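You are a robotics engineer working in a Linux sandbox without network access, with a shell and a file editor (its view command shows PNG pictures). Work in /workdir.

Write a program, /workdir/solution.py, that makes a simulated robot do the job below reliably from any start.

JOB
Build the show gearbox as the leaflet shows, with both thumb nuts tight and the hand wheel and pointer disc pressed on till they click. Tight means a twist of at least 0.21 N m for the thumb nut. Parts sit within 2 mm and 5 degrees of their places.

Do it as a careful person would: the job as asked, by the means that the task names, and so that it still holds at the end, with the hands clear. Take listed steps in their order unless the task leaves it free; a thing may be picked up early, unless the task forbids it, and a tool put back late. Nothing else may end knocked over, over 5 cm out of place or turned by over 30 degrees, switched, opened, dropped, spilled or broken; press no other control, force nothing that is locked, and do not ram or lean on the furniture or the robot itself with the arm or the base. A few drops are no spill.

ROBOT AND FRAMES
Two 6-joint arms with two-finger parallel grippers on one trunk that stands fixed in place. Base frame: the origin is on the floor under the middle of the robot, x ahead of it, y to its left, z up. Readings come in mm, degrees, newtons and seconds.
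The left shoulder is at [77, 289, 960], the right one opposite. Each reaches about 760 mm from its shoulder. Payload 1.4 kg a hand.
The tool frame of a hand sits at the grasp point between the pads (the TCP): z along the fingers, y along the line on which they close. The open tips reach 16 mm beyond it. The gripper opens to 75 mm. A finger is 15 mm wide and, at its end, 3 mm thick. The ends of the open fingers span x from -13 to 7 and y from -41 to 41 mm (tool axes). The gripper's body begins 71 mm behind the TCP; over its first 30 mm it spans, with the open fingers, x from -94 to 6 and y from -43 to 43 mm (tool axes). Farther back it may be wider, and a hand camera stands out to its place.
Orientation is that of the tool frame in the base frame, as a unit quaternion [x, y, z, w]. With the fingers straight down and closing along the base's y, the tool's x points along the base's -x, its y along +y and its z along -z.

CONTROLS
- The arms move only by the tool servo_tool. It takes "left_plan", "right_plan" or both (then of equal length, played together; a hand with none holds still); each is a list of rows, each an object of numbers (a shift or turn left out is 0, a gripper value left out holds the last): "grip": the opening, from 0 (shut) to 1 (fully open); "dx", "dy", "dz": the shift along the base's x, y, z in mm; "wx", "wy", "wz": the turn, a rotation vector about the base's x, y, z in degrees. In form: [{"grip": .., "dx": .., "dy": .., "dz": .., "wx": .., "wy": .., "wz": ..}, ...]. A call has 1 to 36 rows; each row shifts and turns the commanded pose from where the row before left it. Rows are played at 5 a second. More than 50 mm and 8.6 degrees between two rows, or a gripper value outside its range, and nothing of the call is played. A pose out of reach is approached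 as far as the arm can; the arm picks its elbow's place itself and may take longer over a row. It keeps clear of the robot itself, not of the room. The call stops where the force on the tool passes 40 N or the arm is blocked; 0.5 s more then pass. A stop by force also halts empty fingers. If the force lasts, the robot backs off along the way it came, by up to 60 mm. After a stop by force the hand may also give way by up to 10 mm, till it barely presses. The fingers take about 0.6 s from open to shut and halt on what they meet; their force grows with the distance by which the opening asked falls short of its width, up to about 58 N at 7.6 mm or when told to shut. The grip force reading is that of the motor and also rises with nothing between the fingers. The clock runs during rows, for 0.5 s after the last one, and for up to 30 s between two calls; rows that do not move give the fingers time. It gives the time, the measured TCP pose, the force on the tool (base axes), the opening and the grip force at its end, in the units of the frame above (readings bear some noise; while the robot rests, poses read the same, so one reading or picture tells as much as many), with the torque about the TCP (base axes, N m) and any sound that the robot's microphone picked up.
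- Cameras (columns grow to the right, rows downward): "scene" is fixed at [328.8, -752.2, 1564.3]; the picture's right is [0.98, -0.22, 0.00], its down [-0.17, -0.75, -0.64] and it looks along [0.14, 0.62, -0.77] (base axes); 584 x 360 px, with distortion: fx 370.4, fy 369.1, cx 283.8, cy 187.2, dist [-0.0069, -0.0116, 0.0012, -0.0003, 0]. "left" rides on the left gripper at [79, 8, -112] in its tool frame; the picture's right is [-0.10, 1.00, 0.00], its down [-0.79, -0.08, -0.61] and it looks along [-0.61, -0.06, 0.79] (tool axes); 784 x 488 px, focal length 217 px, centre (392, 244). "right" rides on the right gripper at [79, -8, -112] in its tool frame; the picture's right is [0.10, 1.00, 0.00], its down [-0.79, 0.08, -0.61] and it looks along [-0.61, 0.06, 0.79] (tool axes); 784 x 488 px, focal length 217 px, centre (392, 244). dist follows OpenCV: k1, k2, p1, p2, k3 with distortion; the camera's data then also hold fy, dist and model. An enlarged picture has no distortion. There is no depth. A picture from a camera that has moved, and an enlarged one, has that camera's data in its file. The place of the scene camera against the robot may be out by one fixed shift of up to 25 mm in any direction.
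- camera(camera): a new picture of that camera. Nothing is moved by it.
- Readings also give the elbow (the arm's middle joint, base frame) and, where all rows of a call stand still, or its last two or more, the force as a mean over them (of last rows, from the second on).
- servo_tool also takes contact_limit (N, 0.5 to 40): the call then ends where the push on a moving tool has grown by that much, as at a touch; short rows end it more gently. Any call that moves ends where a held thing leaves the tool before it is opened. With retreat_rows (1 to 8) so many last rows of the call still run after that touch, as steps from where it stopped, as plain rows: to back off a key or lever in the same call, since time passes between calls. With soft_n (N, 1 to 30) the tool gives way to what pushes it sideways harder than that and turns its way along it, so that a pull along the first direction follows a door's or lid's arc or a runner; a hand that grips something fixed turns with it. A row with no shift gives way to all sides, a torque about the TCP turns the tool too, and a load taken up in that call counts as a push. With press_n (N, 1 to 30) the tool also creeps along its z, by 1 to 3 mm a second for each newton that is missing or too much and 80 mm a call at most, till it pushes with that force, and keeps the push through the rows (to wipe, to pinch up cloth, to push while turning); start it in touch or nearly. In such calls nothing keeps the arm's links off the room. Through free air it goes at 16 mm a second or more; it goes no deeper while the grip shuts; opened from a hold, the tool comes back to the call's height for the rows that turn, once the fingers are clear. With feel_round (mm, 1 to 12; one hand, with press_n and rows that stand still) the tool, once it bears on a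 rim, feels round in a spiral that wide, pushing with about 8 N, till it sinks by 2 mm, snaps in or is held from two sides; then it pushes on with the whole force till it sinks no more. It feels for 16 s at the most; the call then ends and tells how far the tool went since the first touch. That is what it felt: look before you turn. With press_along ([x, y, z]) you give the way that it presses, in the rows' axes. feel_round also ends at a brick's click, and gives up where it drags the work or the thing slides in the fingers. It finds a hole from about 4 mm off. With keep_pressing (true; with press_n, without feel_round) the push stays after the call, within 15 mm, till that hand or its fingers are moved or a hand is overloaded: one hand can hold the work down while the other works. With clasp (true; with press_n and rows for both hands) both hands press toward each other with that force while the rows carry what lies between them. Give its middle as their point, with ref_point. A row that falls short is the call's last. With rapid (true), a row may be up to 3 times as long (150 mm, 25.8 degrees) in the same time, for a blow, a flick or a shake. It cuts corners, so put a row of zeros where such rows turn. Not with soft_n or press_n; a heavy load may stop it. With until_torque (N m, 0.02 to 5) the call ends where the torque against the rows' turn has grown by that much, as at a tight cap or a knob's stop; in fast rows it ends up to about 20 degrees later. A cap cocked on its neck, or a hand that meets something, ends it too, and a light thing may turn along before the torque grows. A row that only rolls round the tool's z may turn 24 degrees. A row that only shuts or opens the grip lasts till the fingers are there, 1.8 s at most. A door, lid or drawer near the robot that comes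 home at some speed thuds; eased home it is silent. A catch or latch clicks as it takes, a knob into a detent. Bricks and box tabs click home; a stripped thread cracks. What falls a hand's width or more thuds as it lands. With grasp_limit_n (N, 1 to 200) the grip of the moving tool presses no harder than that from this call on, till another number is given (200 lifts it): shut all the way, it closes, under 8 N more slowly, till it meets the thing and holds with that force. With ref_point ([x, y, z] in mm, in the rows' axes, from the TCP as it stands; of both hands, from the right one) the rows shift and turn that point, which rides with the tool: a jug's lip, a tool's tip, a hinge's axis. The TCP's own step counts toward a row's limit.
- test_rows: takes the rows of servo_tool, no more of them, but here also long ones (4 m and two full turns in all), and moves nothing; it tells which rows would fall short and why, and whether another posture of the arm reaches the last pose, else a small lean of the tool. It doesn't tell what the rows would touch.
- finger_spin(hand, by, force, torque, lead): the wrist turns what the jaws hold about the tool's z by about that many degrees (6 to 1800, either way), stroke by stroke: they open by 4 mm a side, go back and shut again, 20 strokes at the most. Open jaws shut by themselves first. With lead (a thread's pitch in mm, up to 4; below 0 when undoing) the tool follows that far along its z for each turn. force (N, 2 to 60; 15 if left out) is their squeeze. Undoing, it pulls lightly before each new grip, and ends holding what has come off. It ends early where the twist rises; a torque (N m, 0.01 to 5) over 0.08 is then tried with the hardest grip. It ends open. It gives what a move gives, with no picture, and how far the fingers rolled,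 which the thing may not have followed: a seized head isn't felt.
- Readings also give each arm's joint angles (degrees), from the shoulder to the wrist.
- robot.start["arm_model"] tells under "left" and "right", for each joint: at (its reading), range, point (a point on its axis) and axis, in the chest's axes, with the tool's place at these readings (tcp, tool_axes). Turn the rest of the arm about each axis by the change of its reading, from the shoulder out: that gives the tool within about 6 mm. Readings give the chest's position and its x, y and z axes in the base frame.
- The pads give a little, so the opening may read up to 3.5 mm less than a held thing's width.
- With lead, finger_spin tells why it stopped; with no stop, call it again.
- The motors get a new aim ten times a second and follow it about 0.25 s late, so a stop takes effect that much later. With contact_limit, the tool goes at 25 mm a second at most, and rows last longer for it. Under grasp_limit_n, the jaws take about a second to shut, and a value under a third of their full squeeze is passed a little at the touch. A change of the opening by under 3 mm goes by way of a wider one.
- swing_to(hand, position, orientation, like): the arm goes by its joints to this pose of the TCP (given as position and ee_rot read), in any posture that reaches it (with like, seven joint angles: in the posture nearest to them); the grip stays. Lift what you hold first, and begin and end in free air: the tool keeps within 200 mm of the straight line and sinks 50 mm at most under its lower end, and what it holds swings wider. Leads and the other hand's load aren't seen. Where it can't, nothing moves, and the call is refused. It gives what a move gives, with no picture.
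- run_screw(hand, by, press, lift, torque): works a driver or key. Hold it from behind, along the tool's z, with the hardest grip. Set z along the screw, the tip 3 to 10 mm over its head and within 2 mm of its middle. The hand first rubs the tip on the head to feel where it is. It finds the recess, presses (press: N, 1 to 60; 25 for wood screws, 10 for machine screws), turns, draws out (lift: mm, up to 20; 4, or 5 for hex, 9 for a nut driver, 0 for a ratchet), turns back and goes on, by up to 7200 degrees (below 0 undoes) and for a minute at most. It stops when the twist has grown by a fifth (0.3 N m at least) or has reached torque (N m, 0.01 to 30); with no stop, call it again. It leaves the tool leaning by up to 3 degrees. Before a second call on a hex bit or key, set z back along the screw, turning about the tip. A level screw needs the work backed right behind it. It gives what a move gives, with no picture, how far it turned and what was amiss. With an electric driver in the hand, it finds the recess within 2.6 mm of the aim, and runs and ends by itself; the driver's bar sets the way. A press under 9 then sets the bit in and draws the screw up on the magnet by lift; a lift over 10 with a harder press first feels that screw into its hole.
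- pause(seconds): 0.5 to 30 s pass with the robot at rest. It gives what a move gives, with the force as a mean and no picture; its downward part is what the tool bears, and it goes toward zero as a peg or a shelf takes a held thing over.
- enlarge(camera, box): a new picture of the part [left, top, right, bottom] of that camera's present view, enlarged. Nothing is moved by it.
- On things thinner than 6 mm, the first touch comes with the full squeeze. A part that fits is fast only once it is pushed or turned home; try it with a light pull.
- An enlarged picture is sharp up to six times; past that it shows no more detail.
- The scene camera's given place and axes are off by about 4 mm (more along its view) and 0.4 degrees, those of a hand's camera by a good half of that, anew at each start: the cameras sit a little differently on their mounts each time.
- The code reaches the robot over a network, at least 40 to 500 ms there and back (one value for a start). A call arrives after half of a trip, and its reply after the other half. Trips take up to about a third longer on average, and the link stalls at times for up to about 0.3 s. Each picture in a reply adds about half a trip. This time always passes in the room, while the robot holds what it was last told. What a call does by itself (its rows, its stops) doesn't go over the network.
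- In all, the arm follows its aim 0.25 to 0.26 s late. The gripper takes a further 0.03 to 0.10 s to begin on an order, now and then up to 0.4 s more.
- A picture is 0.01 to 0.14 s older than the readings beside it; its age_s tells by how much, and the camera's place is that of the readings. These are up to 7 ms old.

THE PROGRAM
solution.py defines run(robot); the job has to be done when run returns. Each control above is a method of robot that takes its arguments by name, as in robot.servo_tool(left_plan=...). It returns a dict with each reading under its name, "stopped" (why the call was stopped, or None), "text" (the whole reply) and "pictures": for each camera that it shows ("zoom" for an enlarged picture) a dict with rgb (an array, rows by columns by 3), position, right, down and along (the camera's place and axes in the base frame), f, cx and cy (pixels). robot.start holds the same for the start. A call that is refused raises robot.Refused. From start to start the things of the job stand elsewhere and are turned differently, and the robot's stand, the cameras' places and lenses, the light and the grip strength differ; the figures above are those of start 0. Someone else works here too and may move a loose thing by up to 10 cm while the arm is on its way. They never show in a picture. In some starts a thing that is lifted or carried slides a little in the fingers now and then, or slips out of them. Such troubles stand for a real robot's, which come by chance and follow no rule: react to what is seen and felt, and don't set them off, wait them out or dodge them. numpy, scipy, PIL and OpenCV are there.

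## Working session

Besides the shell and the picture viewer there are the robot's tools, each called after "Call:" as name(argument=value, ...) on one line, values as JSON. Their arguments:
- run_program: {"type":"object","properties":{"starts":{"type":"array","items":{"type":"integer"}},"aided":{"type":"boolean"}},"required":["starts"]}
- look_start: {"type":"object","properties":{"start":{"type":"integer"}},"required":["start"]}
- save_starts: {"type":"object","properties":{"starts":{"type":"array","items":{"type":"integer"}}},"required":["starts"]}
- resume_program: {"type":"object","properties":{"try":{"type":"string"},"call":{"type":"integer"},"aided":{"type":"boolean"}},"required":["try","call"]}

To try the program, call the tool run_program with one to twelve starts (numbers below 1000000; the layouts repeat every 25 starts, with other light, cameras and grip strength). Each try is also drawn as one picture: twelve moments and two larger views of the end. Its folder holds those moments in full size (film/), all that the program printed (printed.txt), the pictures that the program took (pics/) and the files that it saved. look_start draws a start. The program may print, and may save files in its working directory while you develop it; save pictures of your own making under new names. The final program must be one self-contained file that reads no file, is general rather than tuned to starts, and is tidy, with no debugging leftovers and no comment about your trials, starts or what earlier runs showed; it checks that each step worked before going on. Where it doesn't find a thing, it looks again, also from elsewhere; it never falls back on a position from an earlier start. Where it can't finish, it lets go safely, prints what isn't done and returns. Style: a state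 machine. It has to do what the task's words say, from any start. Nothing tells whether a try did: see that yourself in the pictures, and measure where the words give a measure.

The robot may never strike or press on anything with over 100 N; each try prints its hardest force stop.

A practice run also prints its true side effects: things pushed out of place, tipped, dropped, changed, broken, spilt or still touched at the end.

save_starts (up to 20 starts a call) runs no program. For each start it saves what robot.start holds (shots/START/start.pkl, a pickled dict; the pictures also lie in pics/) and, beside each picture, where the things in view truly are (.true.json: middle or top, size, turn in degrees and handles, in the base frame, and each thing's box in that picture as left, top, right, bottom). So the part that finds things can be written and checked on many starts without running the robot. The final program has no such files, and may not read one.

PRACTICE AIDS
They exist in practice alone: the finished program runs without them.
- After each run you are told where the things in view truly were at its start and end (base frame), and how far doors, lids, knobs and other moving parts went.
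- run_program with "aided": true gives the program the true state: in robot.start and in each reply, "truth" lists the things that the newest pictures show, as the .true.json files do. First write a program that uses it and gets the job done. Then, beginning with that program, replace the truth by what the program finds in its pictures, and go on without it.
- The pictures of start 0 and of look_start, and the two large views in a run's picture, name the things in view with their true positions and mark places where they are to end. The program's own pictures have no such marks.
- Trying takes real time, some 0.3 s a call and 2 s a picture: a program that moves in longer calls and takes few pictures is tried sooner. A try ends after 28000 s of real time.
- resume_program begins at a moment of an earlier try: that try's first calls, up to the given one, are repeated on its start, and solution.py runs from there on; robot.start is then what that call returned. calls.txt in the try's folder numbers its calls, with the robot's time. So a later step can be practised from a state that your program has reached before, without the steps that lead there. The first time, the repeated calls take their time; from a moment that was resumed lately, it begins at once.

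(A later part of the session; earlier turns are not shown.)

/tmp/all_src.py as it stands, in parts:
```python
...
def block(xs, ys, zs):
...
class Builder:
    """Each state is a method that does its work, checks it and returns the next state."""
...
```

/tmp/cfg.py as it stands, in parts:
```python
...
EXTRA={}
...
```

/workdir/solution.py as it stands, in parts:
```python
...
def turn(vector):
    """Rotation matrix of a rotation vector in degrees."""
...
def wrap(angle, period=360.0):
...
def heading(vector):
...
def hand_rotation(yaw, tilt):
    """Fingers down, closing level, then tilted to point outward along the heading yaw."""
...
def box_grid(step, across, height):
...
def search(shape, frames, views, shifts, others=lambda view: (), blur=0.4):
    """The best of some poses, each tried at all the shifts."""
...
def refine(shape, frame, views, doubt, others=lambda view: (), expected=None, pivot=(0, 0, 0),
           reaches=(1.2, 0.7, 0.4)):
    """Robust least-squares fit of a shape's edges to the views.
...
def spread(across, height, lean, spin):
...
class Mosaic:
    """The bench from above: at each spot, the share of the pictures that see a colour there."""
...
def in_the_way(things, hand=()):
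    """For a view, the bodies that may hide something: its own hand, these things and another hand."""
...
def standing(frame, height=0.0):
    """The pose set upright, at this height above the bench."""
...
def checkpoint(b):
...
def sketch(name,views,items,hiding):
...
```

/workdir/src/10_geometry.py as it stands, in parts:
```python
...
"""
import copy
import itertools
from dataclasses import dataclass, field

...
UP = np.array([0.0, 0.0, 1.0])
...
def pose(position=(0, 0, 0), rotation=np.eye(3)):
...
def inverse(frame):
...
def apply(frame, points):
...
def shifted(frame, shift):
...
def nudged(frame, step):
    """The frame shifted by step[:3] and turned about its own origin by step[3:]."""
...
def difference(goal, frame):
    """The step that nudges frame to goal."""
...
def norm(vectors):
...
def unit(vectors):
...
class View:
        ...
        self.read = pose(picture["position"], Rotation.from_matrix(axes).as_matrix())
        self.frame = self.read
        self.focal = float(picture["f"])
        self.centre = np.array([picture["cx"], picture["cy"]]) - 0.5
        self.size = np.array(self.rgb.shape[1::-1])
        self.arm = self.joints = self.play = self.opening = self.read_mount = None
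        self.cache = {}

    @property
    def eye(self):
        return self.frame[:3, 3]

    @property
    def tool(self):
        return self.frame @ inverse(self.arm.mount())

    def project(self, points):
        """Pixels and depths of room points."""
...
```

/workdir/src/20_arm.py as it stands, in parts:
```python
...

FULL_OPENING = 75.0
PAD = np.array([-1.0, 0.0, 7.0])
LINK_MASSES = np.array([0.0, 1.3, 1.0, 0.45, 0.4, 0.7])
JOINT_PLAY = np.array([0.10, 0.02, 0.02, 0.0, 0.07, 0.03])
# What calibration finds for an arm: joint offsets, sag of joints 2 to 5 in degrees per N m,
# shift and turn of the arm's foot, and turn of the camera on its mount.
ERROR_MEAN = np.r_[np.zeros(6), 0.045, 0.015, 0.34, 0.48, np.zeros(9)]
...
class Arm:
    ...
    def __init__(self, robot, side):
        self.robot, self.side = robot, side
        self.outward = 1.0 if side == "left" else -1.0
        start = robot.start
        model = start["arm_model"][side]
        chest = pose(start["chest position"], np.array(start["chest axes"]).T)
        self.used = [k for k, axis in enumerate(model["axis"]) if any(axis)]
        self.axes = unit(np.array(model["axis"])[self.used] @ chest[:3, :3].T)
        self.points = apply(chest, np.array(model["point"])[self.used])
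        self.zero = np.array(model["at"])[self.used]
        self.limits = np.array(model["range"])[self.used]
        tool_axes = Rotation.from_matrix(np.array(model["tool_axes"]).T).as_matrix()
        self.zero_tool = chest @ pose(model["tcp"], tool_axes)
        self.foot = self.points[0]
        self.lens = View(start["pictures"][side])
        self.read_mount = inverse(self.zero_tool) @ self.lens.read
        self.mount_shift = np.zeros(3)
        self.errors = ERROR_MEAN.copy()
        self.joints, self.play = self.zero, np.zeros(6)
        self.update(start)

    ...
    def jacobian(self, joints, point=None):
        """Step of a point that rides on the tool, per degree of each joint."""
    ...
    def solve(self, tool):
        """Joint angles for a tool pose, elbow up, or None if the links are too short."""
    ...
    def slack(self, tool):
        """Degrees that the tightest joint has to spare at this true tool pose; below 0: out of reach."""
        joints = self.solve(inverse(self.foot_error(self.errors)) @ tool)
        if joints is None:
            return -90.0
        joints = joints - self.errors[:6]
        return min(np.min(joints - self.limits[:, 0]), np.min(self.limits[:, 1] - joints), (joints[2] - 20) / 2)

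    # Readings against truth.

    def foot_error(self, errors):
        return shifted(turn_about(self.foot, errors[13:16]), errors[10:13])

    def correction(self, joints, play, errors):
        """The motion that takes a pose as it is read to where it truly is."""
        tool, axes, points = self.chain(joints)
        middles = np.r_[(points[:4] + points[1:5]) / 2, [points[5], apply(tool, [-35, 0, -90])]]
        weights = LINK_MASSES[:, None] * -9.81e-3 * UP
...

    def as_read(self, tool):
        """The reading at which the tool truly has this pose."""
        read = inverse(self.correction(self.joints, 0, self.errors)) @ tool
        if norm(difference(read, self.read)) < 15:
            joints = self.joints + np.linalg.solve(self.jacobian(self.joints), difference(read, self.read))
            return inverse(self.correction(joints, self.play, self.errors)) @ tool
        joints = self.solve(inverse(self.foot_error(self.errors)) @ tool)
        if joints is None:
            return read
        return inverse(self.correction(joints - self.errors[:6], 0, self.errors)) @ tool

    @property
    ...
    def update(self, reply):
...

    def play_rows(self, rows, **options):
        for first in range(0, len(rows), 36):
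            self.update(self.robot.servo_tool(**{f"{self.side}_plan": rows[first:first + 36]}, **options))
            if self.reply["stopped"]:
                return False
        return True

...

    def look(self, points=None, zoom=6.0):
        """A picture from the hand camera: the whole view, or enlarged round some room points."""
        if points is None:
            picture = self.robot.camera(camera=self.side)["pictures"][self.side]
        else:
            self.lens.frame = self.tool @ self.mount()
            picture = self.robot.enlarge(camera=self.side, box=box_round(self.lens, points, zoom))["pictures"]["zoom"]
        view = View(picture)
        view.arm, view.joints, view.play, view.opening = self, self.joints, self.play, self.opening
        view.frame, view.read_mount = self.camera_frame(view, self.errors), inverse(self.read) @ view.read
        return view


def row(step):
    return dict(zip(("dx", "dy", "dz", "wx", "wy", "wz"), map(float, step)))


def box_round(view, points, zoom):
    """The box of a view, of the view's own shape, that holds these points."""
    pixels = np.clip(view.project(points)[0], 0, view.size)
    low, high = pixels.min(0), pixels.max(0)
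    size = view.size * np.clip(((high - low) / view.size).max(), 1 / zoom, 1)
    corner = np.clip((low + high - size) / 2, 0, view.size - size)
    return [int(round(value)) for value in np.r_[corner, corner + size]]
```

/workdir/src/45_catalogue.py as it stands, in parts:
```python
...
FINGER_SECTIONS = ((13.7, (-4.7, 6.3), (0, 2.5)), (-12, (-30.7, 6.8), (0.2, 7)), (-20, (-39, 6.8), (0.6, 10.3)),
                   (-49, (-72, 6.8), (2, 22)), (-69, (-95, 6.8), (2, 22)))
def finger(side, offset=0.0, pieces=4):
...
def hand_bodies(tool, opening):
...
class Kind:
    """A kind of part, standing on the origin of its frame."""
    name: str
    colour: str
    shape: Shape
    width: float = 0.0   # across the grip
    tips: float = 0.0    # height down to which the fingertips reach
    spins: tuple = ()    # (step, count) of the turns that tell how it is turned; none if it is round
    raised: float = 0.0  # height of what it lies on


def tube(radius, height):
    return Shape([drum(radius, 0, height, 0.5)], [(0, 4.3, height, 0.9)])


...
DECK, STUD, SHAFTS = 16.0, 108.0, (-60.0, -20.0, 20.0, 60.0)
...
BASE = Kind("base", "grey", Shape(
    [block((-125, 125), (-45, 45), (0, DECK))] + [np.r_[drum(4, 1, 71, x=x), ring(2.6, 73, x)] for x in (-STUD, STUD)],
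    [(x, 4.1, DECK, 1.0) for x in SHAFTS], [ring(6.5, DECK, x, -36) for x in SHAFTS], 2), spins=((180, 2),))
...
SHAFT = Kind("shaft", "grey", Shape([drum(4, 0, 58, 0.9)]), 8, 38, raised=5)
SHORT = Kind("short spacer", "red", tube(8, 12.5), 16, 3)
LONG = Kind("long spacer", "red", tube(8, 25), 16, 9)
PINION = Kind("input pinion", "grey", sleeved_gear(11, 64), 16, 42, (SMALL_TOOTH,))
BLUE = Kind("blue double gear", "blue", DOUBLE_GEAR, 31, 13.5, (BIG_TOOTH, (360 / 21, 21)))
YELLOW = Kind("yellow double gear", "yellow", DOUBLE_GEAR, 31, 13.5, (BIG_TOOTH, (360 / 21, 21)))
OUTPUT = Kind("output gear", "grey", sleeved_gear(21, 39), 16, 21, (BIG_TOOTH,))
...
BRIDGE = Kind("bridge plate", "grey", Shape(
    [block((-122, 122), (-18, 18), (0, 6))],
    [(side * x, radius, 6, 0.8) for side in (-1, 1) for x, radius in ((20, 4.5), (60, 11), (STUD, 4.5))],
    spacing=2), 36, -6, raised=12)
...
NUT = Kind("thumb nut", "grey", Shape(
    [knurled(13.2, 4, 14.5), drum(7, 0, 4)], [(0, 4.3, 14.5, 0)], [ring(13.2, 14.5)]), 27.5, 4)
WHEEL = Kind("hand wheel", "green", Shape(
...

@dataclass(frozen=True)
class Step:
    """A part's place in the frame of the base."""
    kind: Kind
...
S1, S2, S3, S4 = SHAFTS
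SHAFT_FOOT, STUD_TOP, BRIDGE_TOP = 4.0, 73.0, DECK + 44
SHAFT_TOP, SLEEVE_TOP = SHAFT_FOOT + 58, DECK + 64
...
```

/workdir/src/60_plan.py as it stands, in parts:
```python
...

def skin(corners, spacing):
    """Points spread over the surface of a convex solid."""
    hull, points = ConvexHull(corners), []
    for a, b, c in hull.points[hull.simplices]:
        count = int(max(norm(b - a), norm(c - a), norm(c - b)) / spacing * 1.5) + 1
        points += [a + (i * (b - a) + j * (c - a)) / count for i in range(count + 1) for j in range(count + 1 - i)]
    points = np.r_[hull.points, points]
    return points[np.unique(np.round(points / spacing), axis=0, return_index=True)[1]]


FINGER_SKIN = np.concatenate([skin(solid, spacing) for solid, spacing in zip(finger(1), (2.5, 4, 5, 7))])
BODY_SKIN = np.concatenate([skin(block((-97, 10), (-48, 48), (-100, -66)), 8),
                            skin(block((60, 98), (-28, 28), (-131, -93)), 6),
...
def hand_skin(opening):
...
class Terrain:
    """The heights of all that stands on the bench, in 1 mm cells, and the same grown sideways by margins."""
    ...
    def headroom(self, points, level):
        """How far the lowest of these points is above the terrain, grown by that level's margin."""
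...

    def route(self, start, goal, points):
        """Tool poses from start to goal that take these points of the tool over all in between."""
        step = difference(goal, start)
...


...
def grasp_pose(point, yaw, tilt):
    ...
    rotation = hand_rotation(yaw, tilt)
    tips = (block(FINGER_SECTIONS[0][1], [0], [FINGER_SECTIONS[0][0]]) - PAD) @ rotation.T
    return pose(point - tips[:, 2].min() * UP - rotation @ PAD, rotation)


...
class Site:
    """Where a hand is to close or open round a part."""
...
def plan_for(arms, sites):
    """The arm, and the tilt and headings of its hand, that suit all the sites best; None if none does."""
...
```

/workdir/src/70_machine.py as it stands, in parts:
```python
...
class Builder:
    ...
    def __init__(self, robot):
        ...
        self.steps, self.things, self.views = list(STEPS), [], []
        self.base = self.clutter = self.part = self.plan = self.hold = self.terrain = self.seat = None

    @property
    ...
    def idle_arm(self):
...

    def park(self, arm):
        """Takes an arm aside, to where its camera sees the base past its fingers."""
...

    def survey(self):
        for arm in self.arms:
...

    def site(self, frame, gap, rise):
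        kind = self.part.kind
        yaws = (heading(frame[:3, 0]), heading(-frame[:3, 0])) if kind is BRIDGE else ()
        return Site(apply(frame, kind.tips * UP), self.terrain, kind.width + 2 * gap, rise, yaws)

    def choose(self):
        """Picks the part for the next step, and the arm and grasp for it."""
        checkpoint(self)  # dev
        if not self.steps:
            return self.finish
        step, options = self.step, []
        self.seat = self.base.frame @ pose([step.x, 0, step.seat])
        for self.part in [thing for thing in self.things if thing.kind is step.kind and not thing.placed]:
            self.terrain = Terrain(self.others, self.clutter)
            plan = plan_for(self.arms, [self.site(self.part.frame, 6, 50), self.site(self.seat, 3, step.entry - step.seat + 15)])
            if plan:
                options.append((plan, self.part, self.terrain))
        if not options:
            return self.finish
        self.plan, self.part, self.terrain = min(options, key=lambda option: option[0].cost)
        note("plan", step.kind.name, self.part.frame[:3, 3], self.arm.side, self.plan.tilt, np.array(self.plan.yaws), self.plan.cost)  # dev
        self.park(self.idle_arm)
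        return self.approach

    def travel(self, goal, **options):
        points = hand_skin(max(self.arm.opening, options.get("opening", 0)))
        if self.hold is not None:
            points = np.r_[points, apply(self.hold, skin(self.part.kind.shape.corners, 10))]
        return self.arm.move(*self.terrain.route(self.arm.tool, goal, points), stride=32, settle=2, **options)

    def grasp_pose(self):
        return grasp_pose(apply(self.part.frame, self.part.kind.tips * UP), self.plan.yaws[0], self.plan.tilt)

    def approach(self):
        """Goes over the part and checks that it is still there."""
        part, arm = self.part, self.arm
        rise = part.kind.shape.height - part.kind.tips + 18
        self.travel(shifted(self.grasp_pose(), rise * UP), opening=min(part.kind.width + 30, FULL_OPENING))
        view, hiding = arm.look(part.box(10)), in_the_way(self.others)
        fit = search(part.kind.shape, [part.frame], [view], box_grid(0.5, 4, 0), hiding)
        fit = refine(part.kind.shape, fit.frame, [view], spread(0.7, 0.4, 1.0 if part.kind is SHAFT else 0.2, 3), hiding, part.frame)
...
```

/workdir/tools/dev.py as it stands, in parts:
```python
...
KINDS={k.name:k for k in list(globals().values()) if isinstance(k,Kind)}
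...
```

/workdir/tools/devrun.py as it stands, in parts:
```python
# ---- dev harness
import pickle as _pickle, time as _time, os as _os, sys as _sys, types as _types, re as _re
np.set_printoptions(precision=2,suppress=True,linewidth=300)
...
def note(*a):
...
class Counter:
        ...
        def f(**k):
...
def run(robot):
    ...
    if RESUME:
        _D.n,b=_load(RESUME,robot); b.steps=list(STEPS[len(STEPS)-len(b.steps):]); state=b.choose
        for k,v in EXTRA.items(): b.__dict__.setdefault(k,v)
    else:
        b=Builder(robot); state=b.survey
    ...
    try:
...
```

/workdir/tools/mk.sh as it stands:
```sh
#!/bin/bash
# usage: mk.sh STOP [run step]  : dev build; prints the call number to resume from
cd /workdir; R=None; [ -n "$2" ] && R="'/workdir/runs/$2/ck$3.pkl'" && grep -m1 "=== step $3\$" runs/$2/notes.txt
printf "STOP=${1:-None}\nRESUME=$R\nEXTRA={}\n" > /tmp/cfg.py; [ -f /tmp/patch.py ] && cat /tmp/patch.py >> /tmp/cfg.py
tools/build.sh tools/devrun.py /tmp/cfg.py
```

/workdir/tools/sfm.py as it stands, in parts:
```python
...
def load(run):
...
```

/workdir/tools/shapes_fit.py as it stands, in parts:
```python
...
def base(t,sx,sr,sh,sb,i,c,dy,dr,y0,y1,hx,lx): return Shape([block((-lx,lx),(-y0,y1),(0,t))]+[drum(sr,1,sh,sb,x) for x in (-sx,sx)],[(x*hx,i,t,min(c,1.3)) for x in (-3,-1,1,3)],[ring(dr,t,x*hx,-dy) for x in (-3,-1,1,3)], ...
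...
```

View /workdir/view/a.png

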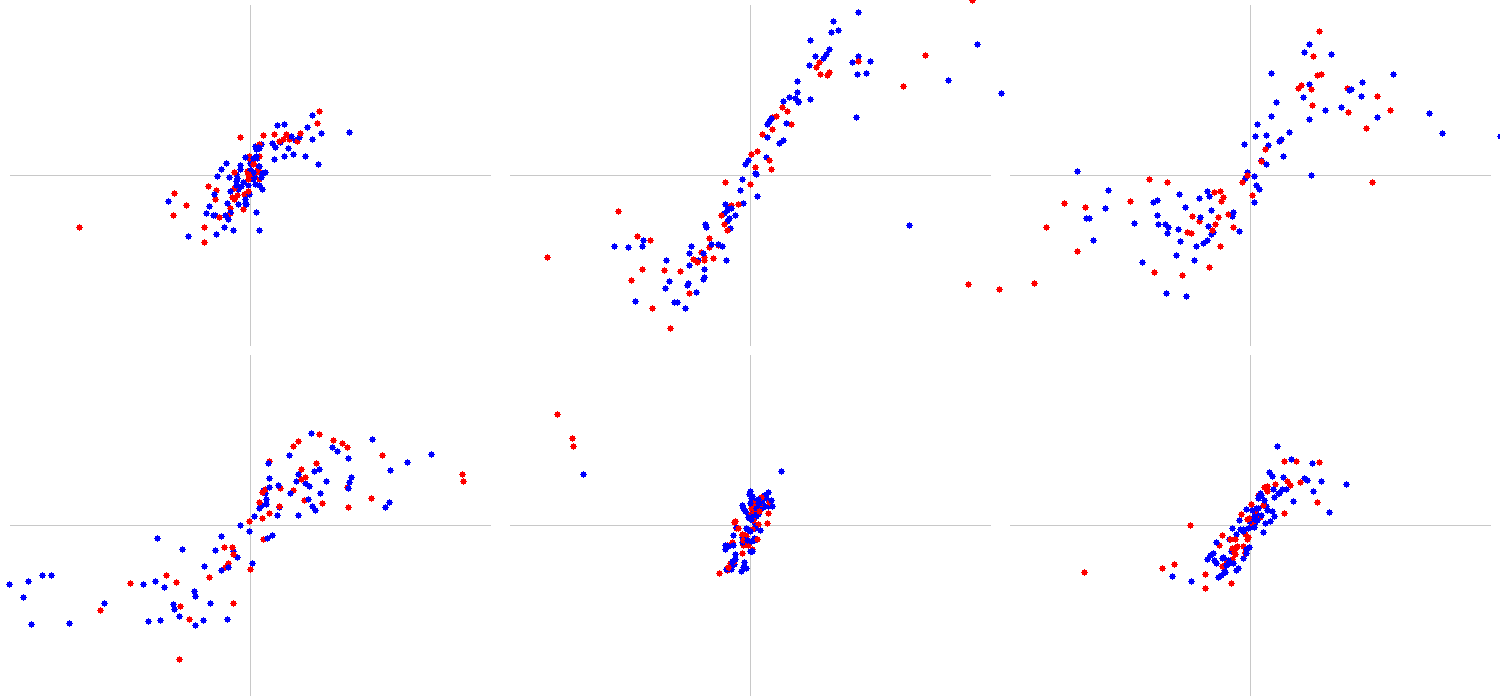

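```bash
cd /workdir
python3 - <<'E'
import re
s=open('src/20_arm.py').read()
s=s.replace('''JOINT_PLAY = np.array([0.10, 0.02, 0.02, 0.0, 0.07, 0.03])
''','''JOINT_PLAY = np.array([0.10, 0.02, 0.02, 0.0, 0.07, 0.03])
JOINT_LAG = np.array([0.10, 0.32, 0.20, 0.18, 0.14, 0.14])  # by which friction keeps a joint behind its command
''')
s=s.replace('''        self.joints, self.play = self.zero, np.zeros(6)
''','''        self.joints = self.zero
        self.play, self.lag, self.lead, self.strain = np.zeros((4, 6))
''')
a=s.index('    def as_read(self'); b=s.index('    @property\n    def tool')
s=s[:a]+'''    def as_read(self, tool):
        """The readings of pose and joints at which the tool truly has this pose."""
        read = inverse(self.correction(self.joints, 0, self.errors)) @ tool
        if norm(difference(read, self.read)) < 15:
            joints = self.joints + np.linalg.solve(self.jacobian(self.joints), difference(read, self.read))
            return inverse(self.correction(joints, self.play, self.errors)) @ tool, joints
        joints = self.solve(inverse(self.foot_error(self.errors)) @ tool)
        joints = self.joints if joints is None else joints - self.errors[:6]
        return inverse(self.correction(joints, 0, self.errors)) @ tool, joints

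'''+s[b:]
s=s.replace('''    # Readings against truth.
''','''    def within_reach(self, tool):
        """The pose, shifted level toward the middle of the arm's range as far as it has to be."""
        offset = (tool[:3, 3] - self.foot) * [1, 1, 0]
        poses = (shifted(tool, share * (360 * unit(offset) - offset)) for share in np.linspace(0, 1, 21))
        return next((each for each in poses if self.slack(each) > 0.5), tool)

    # Readings against truth.
''')
a=s.index('    def play_rows(self'); b=s.index('    def look(self')
s=s[:a]+'''    def play_rows(self, steps, opening=None, **options):
        """Plays steps of the commanded pose; False if they were cut short."""
        rows = [dict(zip(("dx", "dy", "dz", "wx", "wy", "wz"), map(float, step))) for step in steps]
        if opening is not None:
            rows[0]["grip"] = float(np.clip(opening / FULL_OPENING, 0, 1))
        aim = functools.reduce(nudged, steps, nudged(self.read, self.strain))
        for first in range(0, len(rows), 36):
            reply = self.update(self.robot.servo_tool(**{f"{self.side}_plan": rows[first:first + 36]}, **options))
            if reply["stopped"] or "out of reach" in reply["text"]:
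                self.lag, self.lead, self.strain = np.zeros((3, 6))
                return False
        self.strain = difference(aim, self.read)
        return True

    def move(self, *tools, stride=40.0, swing=8.0, settle=0, **options):
        """Goes through true tool poses in straight lines, leading each joint by its lag."""
        steps, at = [], self.read
        for tool in tools:
            goal, joints = self.as_read(tool)
            slope, step = self.jacobian(joints), difference(goal, at)
            self.lag = np.clip(self.lag + 3 * np.linalg.solve(slope, step), -JOINT_LAG, JOINT_LAG)
            step, self.lead, at = step + slope @ self.lag - self.lead, slope @ self.lag, goal
            count = int(max(norm(step[:3]) / stride, norm(step[3:]) / swing)) + 1
            steps += [step / count] * count
        return self.play_rows(steps + [STILL] * settle, **options)

    def rise(self, height, **options):
        return self.move(self.within_reach(shifted(self.tool, height * UP)), **options)

    def home_in(self, goal, point, tolerance):
        """Comes down onto a tool pose in shrinking steps, each of which corrects a tool point's miss."""
        for _ in range(9):
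            miss = apply(goal, point) - apply(self.tool, point)
            note("   home", miss, difference(goal, self.tool)[3:], self.force)  # dev
            if norm(miss[:2]) < tolerance and abs(miss[2]) < 1.2 or self.force[2] > 5:
                break
            if not self.move(shifted(goal, max(-0.35 * miss[2] - 0.7, 0) * UP), stride=8, swing=4):
                break
        return norm(apply(goal, point) - apply(self.tool, point)) < 3

    def relax(self):
        """Takes back what the command has gained on the tool since the strain was last cleared."""
        count = int(norm(self.strain) / 8) + 1
        self.play_rows([-self.strain / count] * count)
        self.strain = STILL

    def grip(self, opening):
        return self.play_rows([STILL], opening)

'''+s[b:]
a=s.index('def row(step)'); b=s.index('def box_round')
s=s[:a]+s[b:]
s=s.replace('FULL_OPENING = 75.0\n','FULL_OPENING = 75.0\nSTILL = np.zeros(6)\n')
open('src/20_arm.py','w').write(s)
s=open('src/10_geometry.py').read()
s=s.replace('import copy\n','import functools\n').replace('from dataclasses import dataclass, field','from dataclasses import dataclass')
open('src/10_geometry.py','w').write(s)
s=open('tools/devrun.py').read()
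s=s.replace('import pickle as _pickle,','import copy, pickle as _pickle,')
s=s.replace("        for k,v in EXTRA.items(): b.__dict__.setdefault(k,v)\n","        fresh=Builder(_types.SimpleNamespace(start=_pickle.load(open('/workdir/shots/0/start.pkl','rb'))))\n        for o,f in zip([b]+b.arms,[fresh]+fresh.arms):\n            for k,v in f.__dict__.items(): o.__dict__.setdefault(k,v)\n")
open('tools/devrun.py','w').write(s)
s=open('src/60_plan.py').read()
s=s.replace('''FINGER_SKIN = np.concatenate([skin(solid, spacing) for solid, spacing in zip(finger(1), (2.5, 4, 5, 7))])
''','''FINGERTIP = block((-3, 6.3), (0, 3), (12, 15.8))
FINGER_SKIN = np.concatenate([skin(*each) for each in zip([FINGERTIP] + finger(1), (2, 2.5, 4, 5, 7))])
''')
s=s.replace("    tips = (block(FINGER_SECTIONS[0][1], [0], [FINGER_SECTIONS[0][0]]) - PAD) @ rotation.T\n","    tips = (FINGERTIP - PAD) @ rotation.T\n")
open('src/60_plan.py','w').write(s)
s=open('src/45_catalogue.py').read()
s=s.replace('= 4.0, 73.0, DECK + 44','= 5.0, 73.0, DECK + 44')
s=s.replace('tube(8, 12.5), 16, 3)','tube(8, 12.5), 16, 1.5)').replace('tube(8, 25), 16, 9)','tube(8, 25), 16, 8)').replace('31, 13.5,','31, 13,').replace('28, 7)','28, 6.5)').replace('27.5, 4)','27.5, 2)').replace('52, 7,','52, 5,').replace('42, 7)','42, 5)')
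open('src/45_catalogue.py','w').write(s)
E
ls shots shots/0; python3 -c "
import pickle; d=pickle.load(open('shots/0/start.pkl','rb')); print(list(d)); print(d['arm_model']['left']['range'])"; ls view pics | head -40
```

```text
shots:
0
1
10
11
2
3
4
5
6
7
8
9

shots/0:
pics
start.pkl
['stopped', 'text', 'time', 'left_position', 'left_ee_rot', 'left_contact_force', 'left_torque', 'left_opening', 'left_grasp_force', 'left_joint angles', 'left_elbow', 'right_position', 'right_ee_rot', 'right_contact_force', 'right_torque', 'right_opening', 'right_grasp_force', 'right_joint angles', 'right_elbow', 'chest position', 'chest axes', 'pictures', 'arm_model']
[[-148.0, 173.0], [-88.0, 118.0], [0.0, 0.0], [2.0, 175.0], [-88.0, 88.0], [2.0, 178.0], [-118.0, 118.0]]
pics:

view:
a.png
b.png
base.png
bridge.png
```

```bash
cd /workdir; for r in 002_start0 003_start11 004_start11 005_start2; do echo $r; ls runs/$r/pics | grep png | tr '\n' ' '; echo; done; python3 tools/mont.py view/a.png 5 0.36 runs/002_start0/pics/*zoom.png runs/003_start11/pics/*zoom.png
```

```text
002_start0
000_left.png 000_right.png 000_scene.png 001_zoom.png 002_zoom.png 003_zoom.png 004_zoom.png 005_zoom.png 006_zoom.png 007_zoom.png 
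003_start11
000_left.png 000_right.png 000_scene.png 001_zoom.png 002_zoom.png 003_zoom.png 004_zoom.png 005_zoom.png 006_zoom.png 007_zoom.png 008_zoom.png 009_zoom.png 010_zoom.png 011_zoom.png 012_zoom.png 013_zoom.png 014_zoom.png 015_zoom.png 
004_start11
000_left.png 000_right.png 000_scene.png 090_right.png 091_zoom.png 092_zoom.png 
005_start2
000_left.png 000_right.png 000_scene.png 002_zoom.png 003_zoom.png 007_zoom.png 008_zoom.png 010_zoom.png 011_zoom.png 014_zoom.png 015_zoom.png 016_left.png 
```

View /workdir/view/a.png

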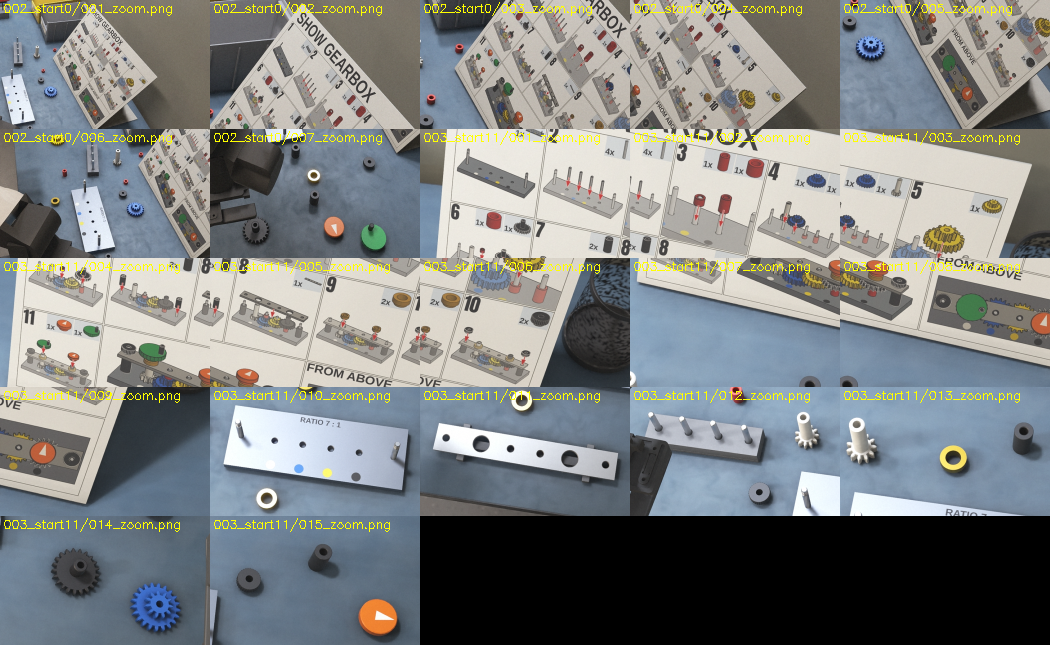

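```bash
cd /workdir; rm -f /tmp/patch.py; python3 - <<'E'
s=open('src/70_machine.py').read()
a=s.index('    def park(self, arm)'); b=s.index('    def survey(self)')
s=s[:a]+'''    def travel(self, arm, goal, opening=None):
        """Takes a hand, with what it holds, over everything to a pose; False if it didn't get there."""
        points = hand_skin(max(arm.opening, opening or 0))
        if self.hold is not None and arm is self.arm:
            points = np.r_[points, apply(self.hold, self.part.kind.skin)]
        for _ in range(2):
            if arm.move(*map(arm.within_reach, self.terrain.route(arm.tool, goal, points)),
                        stride=32, settle=2, opening=opening):
                return True
        return False

    def park(self, arm):
        """Takes an arm aside, to where its camera sees the base past its fingers."""
        place = np.array([270, 440 * arm.outward, 950])
        yaw = heading(self.base.middle - place) + 55 * arm.outward if self.base else 0
        goal = pose(place, hand_rotation(yaw, 5))
        if norm(difference(goal, arm.tool)) > 25:
            self.travel(arm, goal, FULL_OPENING)

'''+s[b:]
s=s.replace('''        self.base = self.clutter = self.part = self.plan = self.hold = self.terrain = self.seat = None
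''','''        self.base = self.part = self.plan = self.hold = None
        self.clutter = np.zeros(2 * np.array(Mosaic.SIZE), np.uint8)
        self.terrain = Terrain([], self.clutter)
        self.spin = 0.0
''')
a=s.index('    def site(self, frame')
s=s[:a]+'''    def site(self, frame, gap, rise):
        kind = self.part.kind
        yaws = (heading(frame[:3, 0]), heading(-frame[:3, 0])) if kind is BRIDGE else ()
        return Site(apply(frame, kind.tips * UP), self.terrain, kind.width + 2 * gap, rise, yaws)

    def place(self, height):
        """The part's pose over its seat, with its foot at this height in the frame of the base."""
        return self.base.frame @ pose([self.step.x, 0, height], turn(self.spin * UP))

    def choose(self):
        """Picks the part for the next step, and the arm and grasp for it."""
        checkpoint(self)  # dev
        if not self.steps:
            return self.finish
        step, options, self.spin = self.step, [], 0.0
        for self.part in [thing for thing in self.things if thing.kind is step.kind and not thing.placed]:
            self.terrain = Terrain(self.others, self.clutter)
            plan = plan_for(self.arms, [self.site(self.part.frame, 6, 50), self.site(self.place(step.seat), 3, step.entry - step.seat + 25)])
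            if plan:
                options.append((plan, self.part))
        if not options:
            return self.finish
        self.plan, self.part = min(options, key=lambda option: option[0].cost)
        note("plan", step.kind.name, self.part.frame[:3, 3], self.arm.side, self.plan.tilt, np.array(self.plan.yaws), self.plan.cost)  # dev
        self.terrain = Terrain(self.things, self.clutter)
        self.park(self.idle_arm)
        return self.approach

    def grasp_pose(self):
        return grasp_pose(apply(self.part.frame, self.part.kind.tips * UP), self.plan.yaws[0], self.plan.tilt)

    def approach(self):
        """Goes over the part and checks that it is still there."""
        part, arm = self.part, self.arm
        opening = min(part.kind.width + 30, FULL_OPENING)
        self.travel(arm, self.terrain.above(self.grasp_pose(), hand_skin(opening)), opening)
        view, hiding = arm.look(part.box(10)), in_the_way(self.others)
        fit = search(part.kind.shape, [part.frame], [view], box_grid(0.5, 4, 0), hiding)
        fit = refine(part.kind.shape, fit.frame, [view], spread(0.7, 0.4, 1.0 if part.kind is SHAFT else 0.2, 3), hiding, part.frame)
        note("hover", difference(fit.frame, part.frame), fit.support)  # dev
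        sketch("hover", [view], [(part.kind.shape, fit.frame)], hiding)  # dev
        if fit.support < 0.45:
            return self.finish
        part.frame = fit.frame
        return self.grasp

    def grasp(self):
        part, arm = self.part, self.arm
        arm.grip(part.kind.width + 12)
        arm.home_in(self.grasp_pose(), PAD, 0.9)
        self.hold = inverse(arm.tool) @ part.frame
        arm.grip(0)
        note("grasp", arm.opening, arm.reply[arm.side + "_grasp_force"], arm.force, difference(inverse(arm.tool) @ part.frame, self.hold))  # dev
        self.hold[1, 3] -= apply(self.hold, part.kind.tips * UP)[1]
        if not self.holding():
            return self.finish
        return self.carry

    def holding(self):
        return -4.5 < self.arm.opening - self.part.kind.width < 2

    def tool_for(self, height):
        return self.place(height) @ inverse(self.hold)

    def meshing(self, spin):
        """The spin nearest to this one at which the part fits what is already built."""
        if self.part.kind is BRIDGE:
            return spin - wrap(spin, 180)
        if self.part.kind in DRIVEN_BY:
            driver = next(thing for thing in self.things if thing.kind is DRIVEN_BY[self.part.kind])
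            return spin - wrap(spin + heading((inverse(self.base.frame) @ driver.frame)[:3, 0]) * 11 / 21, 360 / 21)
        return spin

    def carry(self):
        arm, part = self.arm, self.part
        self.spin = self.meshing(heading(part.frame[:3, 0]) + self.plan.yaws[1] - self.plan.yaws[0] - heading(self.base.frame[:3, 0]))
        self.terrain = Terrain(self.others, self.clutter)
        arm.rise(26, stride=7)
        note("lifted", arm.opening, arm.force)  # dev
        points = np.r_[hand_skin(arm.opening), apply(self.hold, part.kind.skin)]
        self.travel(arm, self.terrain.above(self.tool_for(self.step.entry), points))
        note("carried", arm.opening, arm.force, self.offset())  # dev
        if not self.holding():
            return self.finish
        return self.align

    def register(self, views, hand):
        """Where these views of one camera show the base."""
        hiding = in_the_way([thing for thing in self.things if thing is not self.base], hand)
        fit = search(BASE.shape, [self.base.frame], views, box_grid(1, 4, 0), hiding, 0.7)
        fit = refine(BASE.shape, fit.frame, views, spread(1.0, 0.4, 0.08, 0.3), hiding, standing(self.base.frame),
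                     [self.step.x, 0, self.step.entry], (2, 1.2, 0.7, 0.4))
        note("register", views[0].arm.side, apply(fit.frame, [self.step.x, 0, self.step.entry]) - apply(self.base.frame, [self.step.x, 0, self.step.entry]), difference(fit.frame, self.base.frame)[3:], fit.support)  # dev
        return fit

    def inspect(self):
        """Pictures of the part from both hands, set true against the base, and what may hide the part in them."""
        arm, box = self.arm, self.part.box(8)
        whole, close = arm.look(), arm.look(box)
        across = self.idle_arm.look(np.r_[self.base.box(5), box])
        hand = hand_bodies(close.tool, arm.opening)
        motion = self.register([whole, close], hand).frame @ inverse(self.base.frame)
        for thing in self.things:
            if thing.placed:
                thing.frame = motion @ thing.frame
        across.frame = self.base.frame @ inverse(self.register([across], hand).frame) @ across.frame
        return [close, across], in_the_way(self.others, hand)

    def align(self):
        """Measures how the part sits in the fingers."""
        part, shape = self.part, self.part.kind.shape
        part.frame = self.arm.tool @ self.hold
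        views, hiding = self.inspect()
        tool = views[0].tool
        expected = tool @ self.hold
        fit = search(shape, [expected], views, box_grid(0.7, 3, 3), hiding)
        fit = refine(shape, fit.frame, views, spread(1.5, 1.5, 1.0, 4), hiding, expected, part.kind.tips * UP)
        note("in hand", difference(fit.frame, expected), fit.support, np.sqrt(np.diag(fit.doubt)))  # dev
        sketch("hand", views, [(shape, fit.frame), (BASE.shape, self.base.frame)], hiding)  # dev
        self.hold = inverse(tool) @ fit.frame
        self.spin = self.meshing(heading((inverse(self.base.frame) @ fit.frame)[:3, 0]))
        return self.insert

    def offset(self):
        """Where the held part's foot is: beside its seat's axis, and how high in the frame of the base."""
        return (inverse(self.base.frame) @ self.arm.tool @ self.hold)[:3, 3] - [self.step.x, 0, 0]

    def lower(self, floor, stride, steer):
        """Lowers the held part to about this height; False if it comes to bear on something before."""
        arm = self.arm
        while (height := self.offset()[2]) > floor:
            drop = np.clip(height - floor - 1, 3, stride)
            free = arm.move(self.tool_for(height - drop), stride=4) if steer else arm.rise(-drop, stride=4)
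            note("down", self.offset(), arm.force, arm.strain)  # dev
            if not free or arm.strain[2] < -8:
                return False
        return True

    def insert(self):
        arm, step = self.arm, self.step
        arm.home_in(self.tool_for(step.entry + 2), self.hold[:3, 3], 0.7)
        arm.strain = STILL
        if self.lower(step.entry - 3, 3, True):
            self.lower(step.seat - 3, 20, False)
        note("inserted", self.offset()[2] - step.seat)  # dev
        if self.offset()[2] > step.seat + 2.5:
            return None
        return self.release

    def release(self):
        arm, part = self.arm, self.part
        arm.relax()
        arm.grip(part.kind.width + 6)
        part.frame, part.placed, self.hold = self.place(self.step.seat), True, None
        self.terrain = Terrain(self.things, self.clutter)
        arm.move(self.terrain.above(arm.tool, hand_skin(arm.opening)), stride=10, settle=2)
        return self.verify

    def verify(self):
        part = self.part
        views, hiding = self.inspect()
        fit = search(part.kind.shape, [part.frame], views, box_grid(0.5, 0.5, 6), hiding)
        fit = refine(part.kind.shape, fit.frame, views, spread(0.3, 3, 0.5, 5), hiding, part.frame)
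        note("verify", difference(fit.frame, part.frame), fit.support)  # dev
        sketch("verify", views, [(part.kind.shape, fit.frame)], hiding)  # dev
        part.frame = fit.frame
        self.steps.pop(0)
        return self.choose

    def finish(self):
        for arm in self.arms:
            self.park(arm)
'''
open('src/70_machine.py','w').write(s)
s=open('src/60_plan.py').read()
a=s.index('def skin('); b=s.index('FINGERTIP = ')
sk=s[a:b]; s=s[:a].rstrip()+'\n\n'+s[b:]
s=s.replace('''    def route(self''','''    def above(self, tool, points):
        """The tool pose raised until these points of the tool are well clear of everything."""
        return shifted(tool, max(10 - self.headroom(apply(tool, points), -2), 0) * UP)

    def route(self''')
open('src/60_plan.py','w').write(s)
open('src/40_shape.py','a').write('\n\n'+sk.rstrip()+'\n')
s=open('src/45_catalogue.py').read()
s=s.replace('''    raised: float = 0.0  # height of what it lies on
''','''    raised: float = 0.0  # height of what it lies on

    @functools.cached_property
    def skin(self):
        return skin(self.shape.corners, 5)
''')
s=s.replace('''

@dataclass(frozen=True)''','''DRIVEN_BY = {BLUE: PINION, YELLOW: BLUE, OUTPUT: YELLOW}


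@dataclass(frozen=True)''')
open('src/45_catalogue.py','w').write(s)
E
tools/mk.sh 17 011_start2 4; cat > /tmp/a.py <<'E'
exec(open('/workdir/tools/dev.py').read())
for k in KINDS.values(): t=time.time(); print(k.name,len(k.skin),round(time.time()-t,2),end='; ')
E
python3 /tmp/a.py; python3 -m pyflakes solution.py 2>&1 | head
```

```text
[185 455s] === step 4
1539 solution.py
base 3376 0.4; shaft holder 786 0.05; holder with the shafts 1402 0.16; shaft 102 0.06; short spacer 58 0.02; long spacer 106 0.03; input pinion 328 0.08; blue double gear 403 0.06; yellow double gear 403 0.06; output gear 443 0.08; pillar 154 0.05; bridge plate 882 0.11; bush 118 0.02; thumb nut 118 0.03; hand wheel 368 0.07; pointer disc 210 0.05; bridge rest 906 0.07; 
python3.13: No module named pyflakes
```

Call:
resume_program(try="011_start2", call=185)

```text
start 2: the program ran to its end; ended at 429 s after 125 calls; force stops 0; side effects: gb yellow is still touched; picture: runs/014_start2/film.png
truly, at the start (base frame, mm): steel shaft middle [551.0, 242.0, 774.0], turned -94.0 degrees; steel shaft middle [548.0, 202.0, 774.0], turned -94.0 degrees; steel shaft middle [545.0, 162.0, 774.0], turned -94.0 degrees; steel shaft middle [542.0, 122.0, 774.0], turned -94.0 degrees; input pinion middle [479.0, 272.0, 772.0], turned -53.0 degrees; double gear middle [414.0, -501.0, 752.0], turned 120.0 degrees; double gear middle [382.0, 197.0, 752.0], turned 14.0 degrees; output gear middle [402.0, -280.0, 759.0], turned -143.0 degrees; short spacer middle [624.0, 266.0, 746.0], turned -75.0 degrees; short spacer middle [593.0, -106.0, 746.0], turned -24.0 degrees; long spacer middle [540.0, -114.0, 752.0], turned -80.0 degrees; bridge plate middle [315.0, -90.0, 755.0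], turned -90.0 degrees; pillar middle [259.0, -86.0, 759.0], turned -123.0 degrees; flanged bush middle [460.0, -364.0, 747.0], turned -67.0 degrees; pillar middle [531.0, -437.0, 759.0], turned -145.0 degrees; flanged bush middle [380.0, -160.0, 747.0], turned 12.0 degrees
truly, at the end (base frame, mm): steel shaft middle [455.0, -69.0, 774.0], turned -126.0 degrees; steel shaft middle [455.0, -109.0, 774.0], turned -124.0 degrees; steel shaft middle [455.0, -149.0, 774.0], turned -124.0 degrees; input pinion middle [455.0, -30.0, 788.0], turned -87.0 degrees; double gear middle [456.0, -70.0, 768.0], turned -126.0 degrees; double gear middle [454.0, -109.0, 813.0], turned -19.0 degrees; output gear middle [402.0, -280.0, 759.0], turned -143.0 degrees; short spacer middle [624.0, 266.0, 746.0], turned -75.0 degrees; short spacer middle [455.0, -109.0, 762.0], turned -47.0 degrees; long spacer middle [455.0, -150.0, 768.0], turned -79.0 degrees; bridge plate middle [315.0, -90.0, 755.0], turned -90.0 degrees; pillar middle [259.0, -86.0, 759.0], turned -123.0 degrees; flanged bush middle [460.0, -364.0, 747.0], turned -67.0 degrees; pillar middle [531.0, -437.0, 759.0], turned -145.0 degrees; flanged bush middle [380.0, -160.0, 747.0], turned 12.0 degrees; thumb nut middle [561.0, 40.0, 747.0], turned -151.0 degrees
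steps done 8 real 262 cpu 11
```

```bash
cd /workdir; grep -v -e '-- ' runs/014_start2/notes.txt | sed 's/^\[\([0-9]*\) [0-9]*s\]/\1/; s/  */ /g' | grep -v -e lifted -e carried | cut -c1-150 | awk 'NR<32 || NR>75'
```

```text
185 === step 4
185 plan short spacer [ 603.93 -115.26 740.16] right 28 [48.77 24.27] 5.33
188 hover [-0.26 -0.18 -0.05 -0.04 0.02 0.13] 0.92
189 home [ 0.33 0.61 -7.91] [ 0.21 -0.37 -0.04] [ 0.21 -0.03 0.38]
190 home [-0.13 0.1 -0.74] [-0.04 0.28 0.07] [6.4 2.3 0.1]
191 grasp 14.3 53.1 [1.33 0.13 0.6 ] [-0.61 0.48 -0.17 -0.08 -0.05 -0.06]
196 register right [ 0.12 -0.15 0.15] [-0.02 0.16 -0.11] 0.8
196 register left [-0.92 1.48 -0.6 ] [ 0.04 0.1 -0.01] 0.69
196 in hand [ 0.17 0.31 0.85 -0.22 0.55 0.08] 0.9 [0.1 0.1 0.06 0.57 0.49 3.97]
196 home [ 0.42 -0.55 -5.07] [ 0.33 -0.72 0. ] [-0.31 -0.3 0.74]
197 home [ 0.68 -0.53 -2.57] [ 0.07 -0.29 -0.07] [0.8 0.4 1.6]
198 home [-0.47 0.44 -0.42] [ 0.16 0.32 -0. ] [-0.4 -0.5 0.6]
199 down [-0.67 1.42 65.28] [ 0.4 0.1 -0.1] [-0.97 -0.7 -2.29 0.11 0.59 -0.09]
200 down [ 0.32 -1.95 59.85] [-4.2 -1. 0.7] [ 0.71 0.21 0.78 -0.02 0.16 0.16]
201 down [-0.33 -0.79 41.81] [-1.1 0.8 1.1] [-0.64 -0.41 -1.75 -0.25 0.2 0.04]
202 down [ 0.71 0.01 21.72] [-2.8 0.3 0. ] [-0.91 -0.09 -1.35 -0.05 0.52 0.06]
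203 down [ 0.75 0.16 16.3 ] [0.1 0.9 2.3] [-0.52 -1.36 -3.68 0.11 0.44 -0.02]
204 down [ 0.15 0.07 16.32] [-1.4 -0.8 4.2] [-0.78 -1.19 -6.69 0.07 0.55 0.09]
205 down [ 0.14 0.07 16.11] [-1.7 -1.3 6.2] [-0.81 -1.14 -9.5 0.07 0.55 0.1 ]
205 inserted 0.11
211 register right [-0.01 -0.23 -0.17] [-0.02 0.05 -0.07] 0.78
211 register left [-1.08 1.71 -0.47] [0.06 0.04 0.05] 0.71
211 verify [ 0.31 -0.2 0.19 0.14 0.08 1.53] 0.9
211 === step 5
211 plan long spacer [ 550.21 -122.58 740.18] right 20 [19.91 19.38] 3.76
213 hover [-0.15 -0.64 -0.04 -0. 0.1 -0.14] 0.83
214 home [ 1.36 -0.65 -0.83] [ 0.4 -0.4 -0.06] [-2.29 -0.86 0.4 ]
215 home [-1.57 -1.58 -0.84] [-0.18 0.19 -0.03] [2.3 0.8 0.2]
216 home [0.17 0.46 0.91] [ 0.18 -0.01 0.02] [-0.5 -0.5 -0.1]
217 grasp 14.6 53.3 [ 2.99 0.98 -0.22] [-0.3 0.5 -0.4 -0.01 0.13 0.05]
222 register right [ 0.25 -0.22 0.24] [-0.02 -0.07 0. ] 0.8
272 register left [-0.63 1.69 -1.16] [0.03 0.09 0.07] 0.64
272 in hand [ 0.06 0.68 1.54 0.05 -0.33 0.32] 0.66 [0.02 0.04 0.03 0.15 0.1 0.07]
272 home [ 0.19 0.79 -26.44] [ 0. -0.04 -0.16] [ 0. -0.57 0.06]
273 home [-0.6 0.67 -9.05] [-0.1 0.06 -0.16] [-4.2 -2.5 -0.7]
274 home [-0.43 0.15 -2.2 ] [ 0.04 -0.11 0.02] [5.9 2.9 0.2]
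275 home [1.05 0.42 2.01] [ 0.07 -0.14 -0.08] [1.4 0.2 0.2]
276 home [ 0.09 -0.36 -1.33] [-0.02 -0.22 -0.09] [-3.8 -1.5 -1.4]
277 home [-1.24 -0.09 -0.41] [-0.23 0.33 0.09] [ 6.6 4.1 -0.9]
278 home [0.95 0.41 0.19] [ 0.28 -0.07 0.11] [ 0.9 -0.7 0.3]
279 home [-0.51 -1.31 -0.38] [-0.16 0.1 -0.1 ] [-1. -0.5 0.3]
280 home [1.23 0.07 1.03] [ 0.18 -0.12 -0.05] [-1. -1.7 0.4]
282 down [-0.39 0.97 64.36] [1. 0.9 0.1] [-1.79 -1.45 -5.23 -0.42 0.2 -0.17]
283 down [-0.07 -0.02 60.44] [ 0.3 0.4 -0.4] [-2.34 -0.71 -4.31 -0.61 0.25 -0.36]
284 down [ 0.64 -0.96 56.01] [-6.5 -2.7 -0.4] [-1.85 0.56 -2.91 -0.31 0.16 0.06]
285 down [-0.11 0.5 38.36] [-0.6 -0.3 -0.5] [-2.92 -0.33 -4.94 -0.34 0.45 0.12]
286 down [ 0.88 0.84 19.38] [4.2 1.6 0.4] [-1.71 -1.69 -5.7 -0.37 0.43 -0.13]
287 down [ 1.34 1.02 16.49] [3. 2.4 1.7] [-2.23 -0.75 -8.19 -0.27 0.51 -0.05]
287 inserted 0.49
293 register right [-0.18 -0.06 -0.33] [ 0.03 0.01 -0.04] 0.97
293 register left [-0.71 1.4 -0.81] [0.01 0.07 0.08] 0.64
293 verify [ 0.44 -0.39 0.26 -0.25 0.13 -0.24] 0.68
293 === step 8
293 plan yellow double gear [395.88 190.65 740.47] left 28 [-18.02 -45.84] 4.48
296 hover [-0.05 -0.4 -0.05 -0.06 0.1 0. ] 0.74
297 home [ 1.17 -1.08 -7.53] [-0.12 -0.27 -0.03] [ 0.66 0.05 -0.08]
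298 home [-0.23 -0.43 -2.74] [-0.1 -0.16 -0.04] [-1.1 1.7 1.9]
299 home [-0.1 0.5 -0.34] [ 0.07 0.18 -0.02] [-1.9 1.6 1.3]
300 grasp 30.3 52.9 [0.28 0.39 1.41] [ 0.37 -0.26 -0.14 0.03 0.22 0.05]
305 register left [ 0.16 -0.85 0.09] [-0.01 -0.03 0.36] 0.63
305 register right [-0.14 0.37 0.13] [ 0.01 0.03 -0.35] 0.71
305 in hand [-0.13 0.16 0.13 0.38 -0.35 0.3 ] 0.73 [0.03 0.03 0.03 0.12 0.1 0.09]
305 home [ -0.13 -0.05 -10.02] [-0.4 0.6 -0.06] [ 1.67 -1.71 0.76]
306 home [1.54 0.36 0.9 ] [-0.3 -0.21 0.08] [-0.6 0.1 0.2]
307 home [0.42 1.08 1.07] [0.1 0.07 0.04] [-0.8 -0.1 -0.5]
308 home [-0.3 0.2 0.44] [0.1 0.07 0.04] [ 2. -1. -0.4]
309 down [ 0.2 -0.89 62.59] [ 6.2 -6. -0.4] [ 0.44 1.57 -7.31 0.4 0.28 0.69]
310 down [-1.28 0.77 61.08] [-2.2 3. 0.1] [-0.44 0.38 -8.85 0.31 0.11 0.93]
310 inserted 32.58
```

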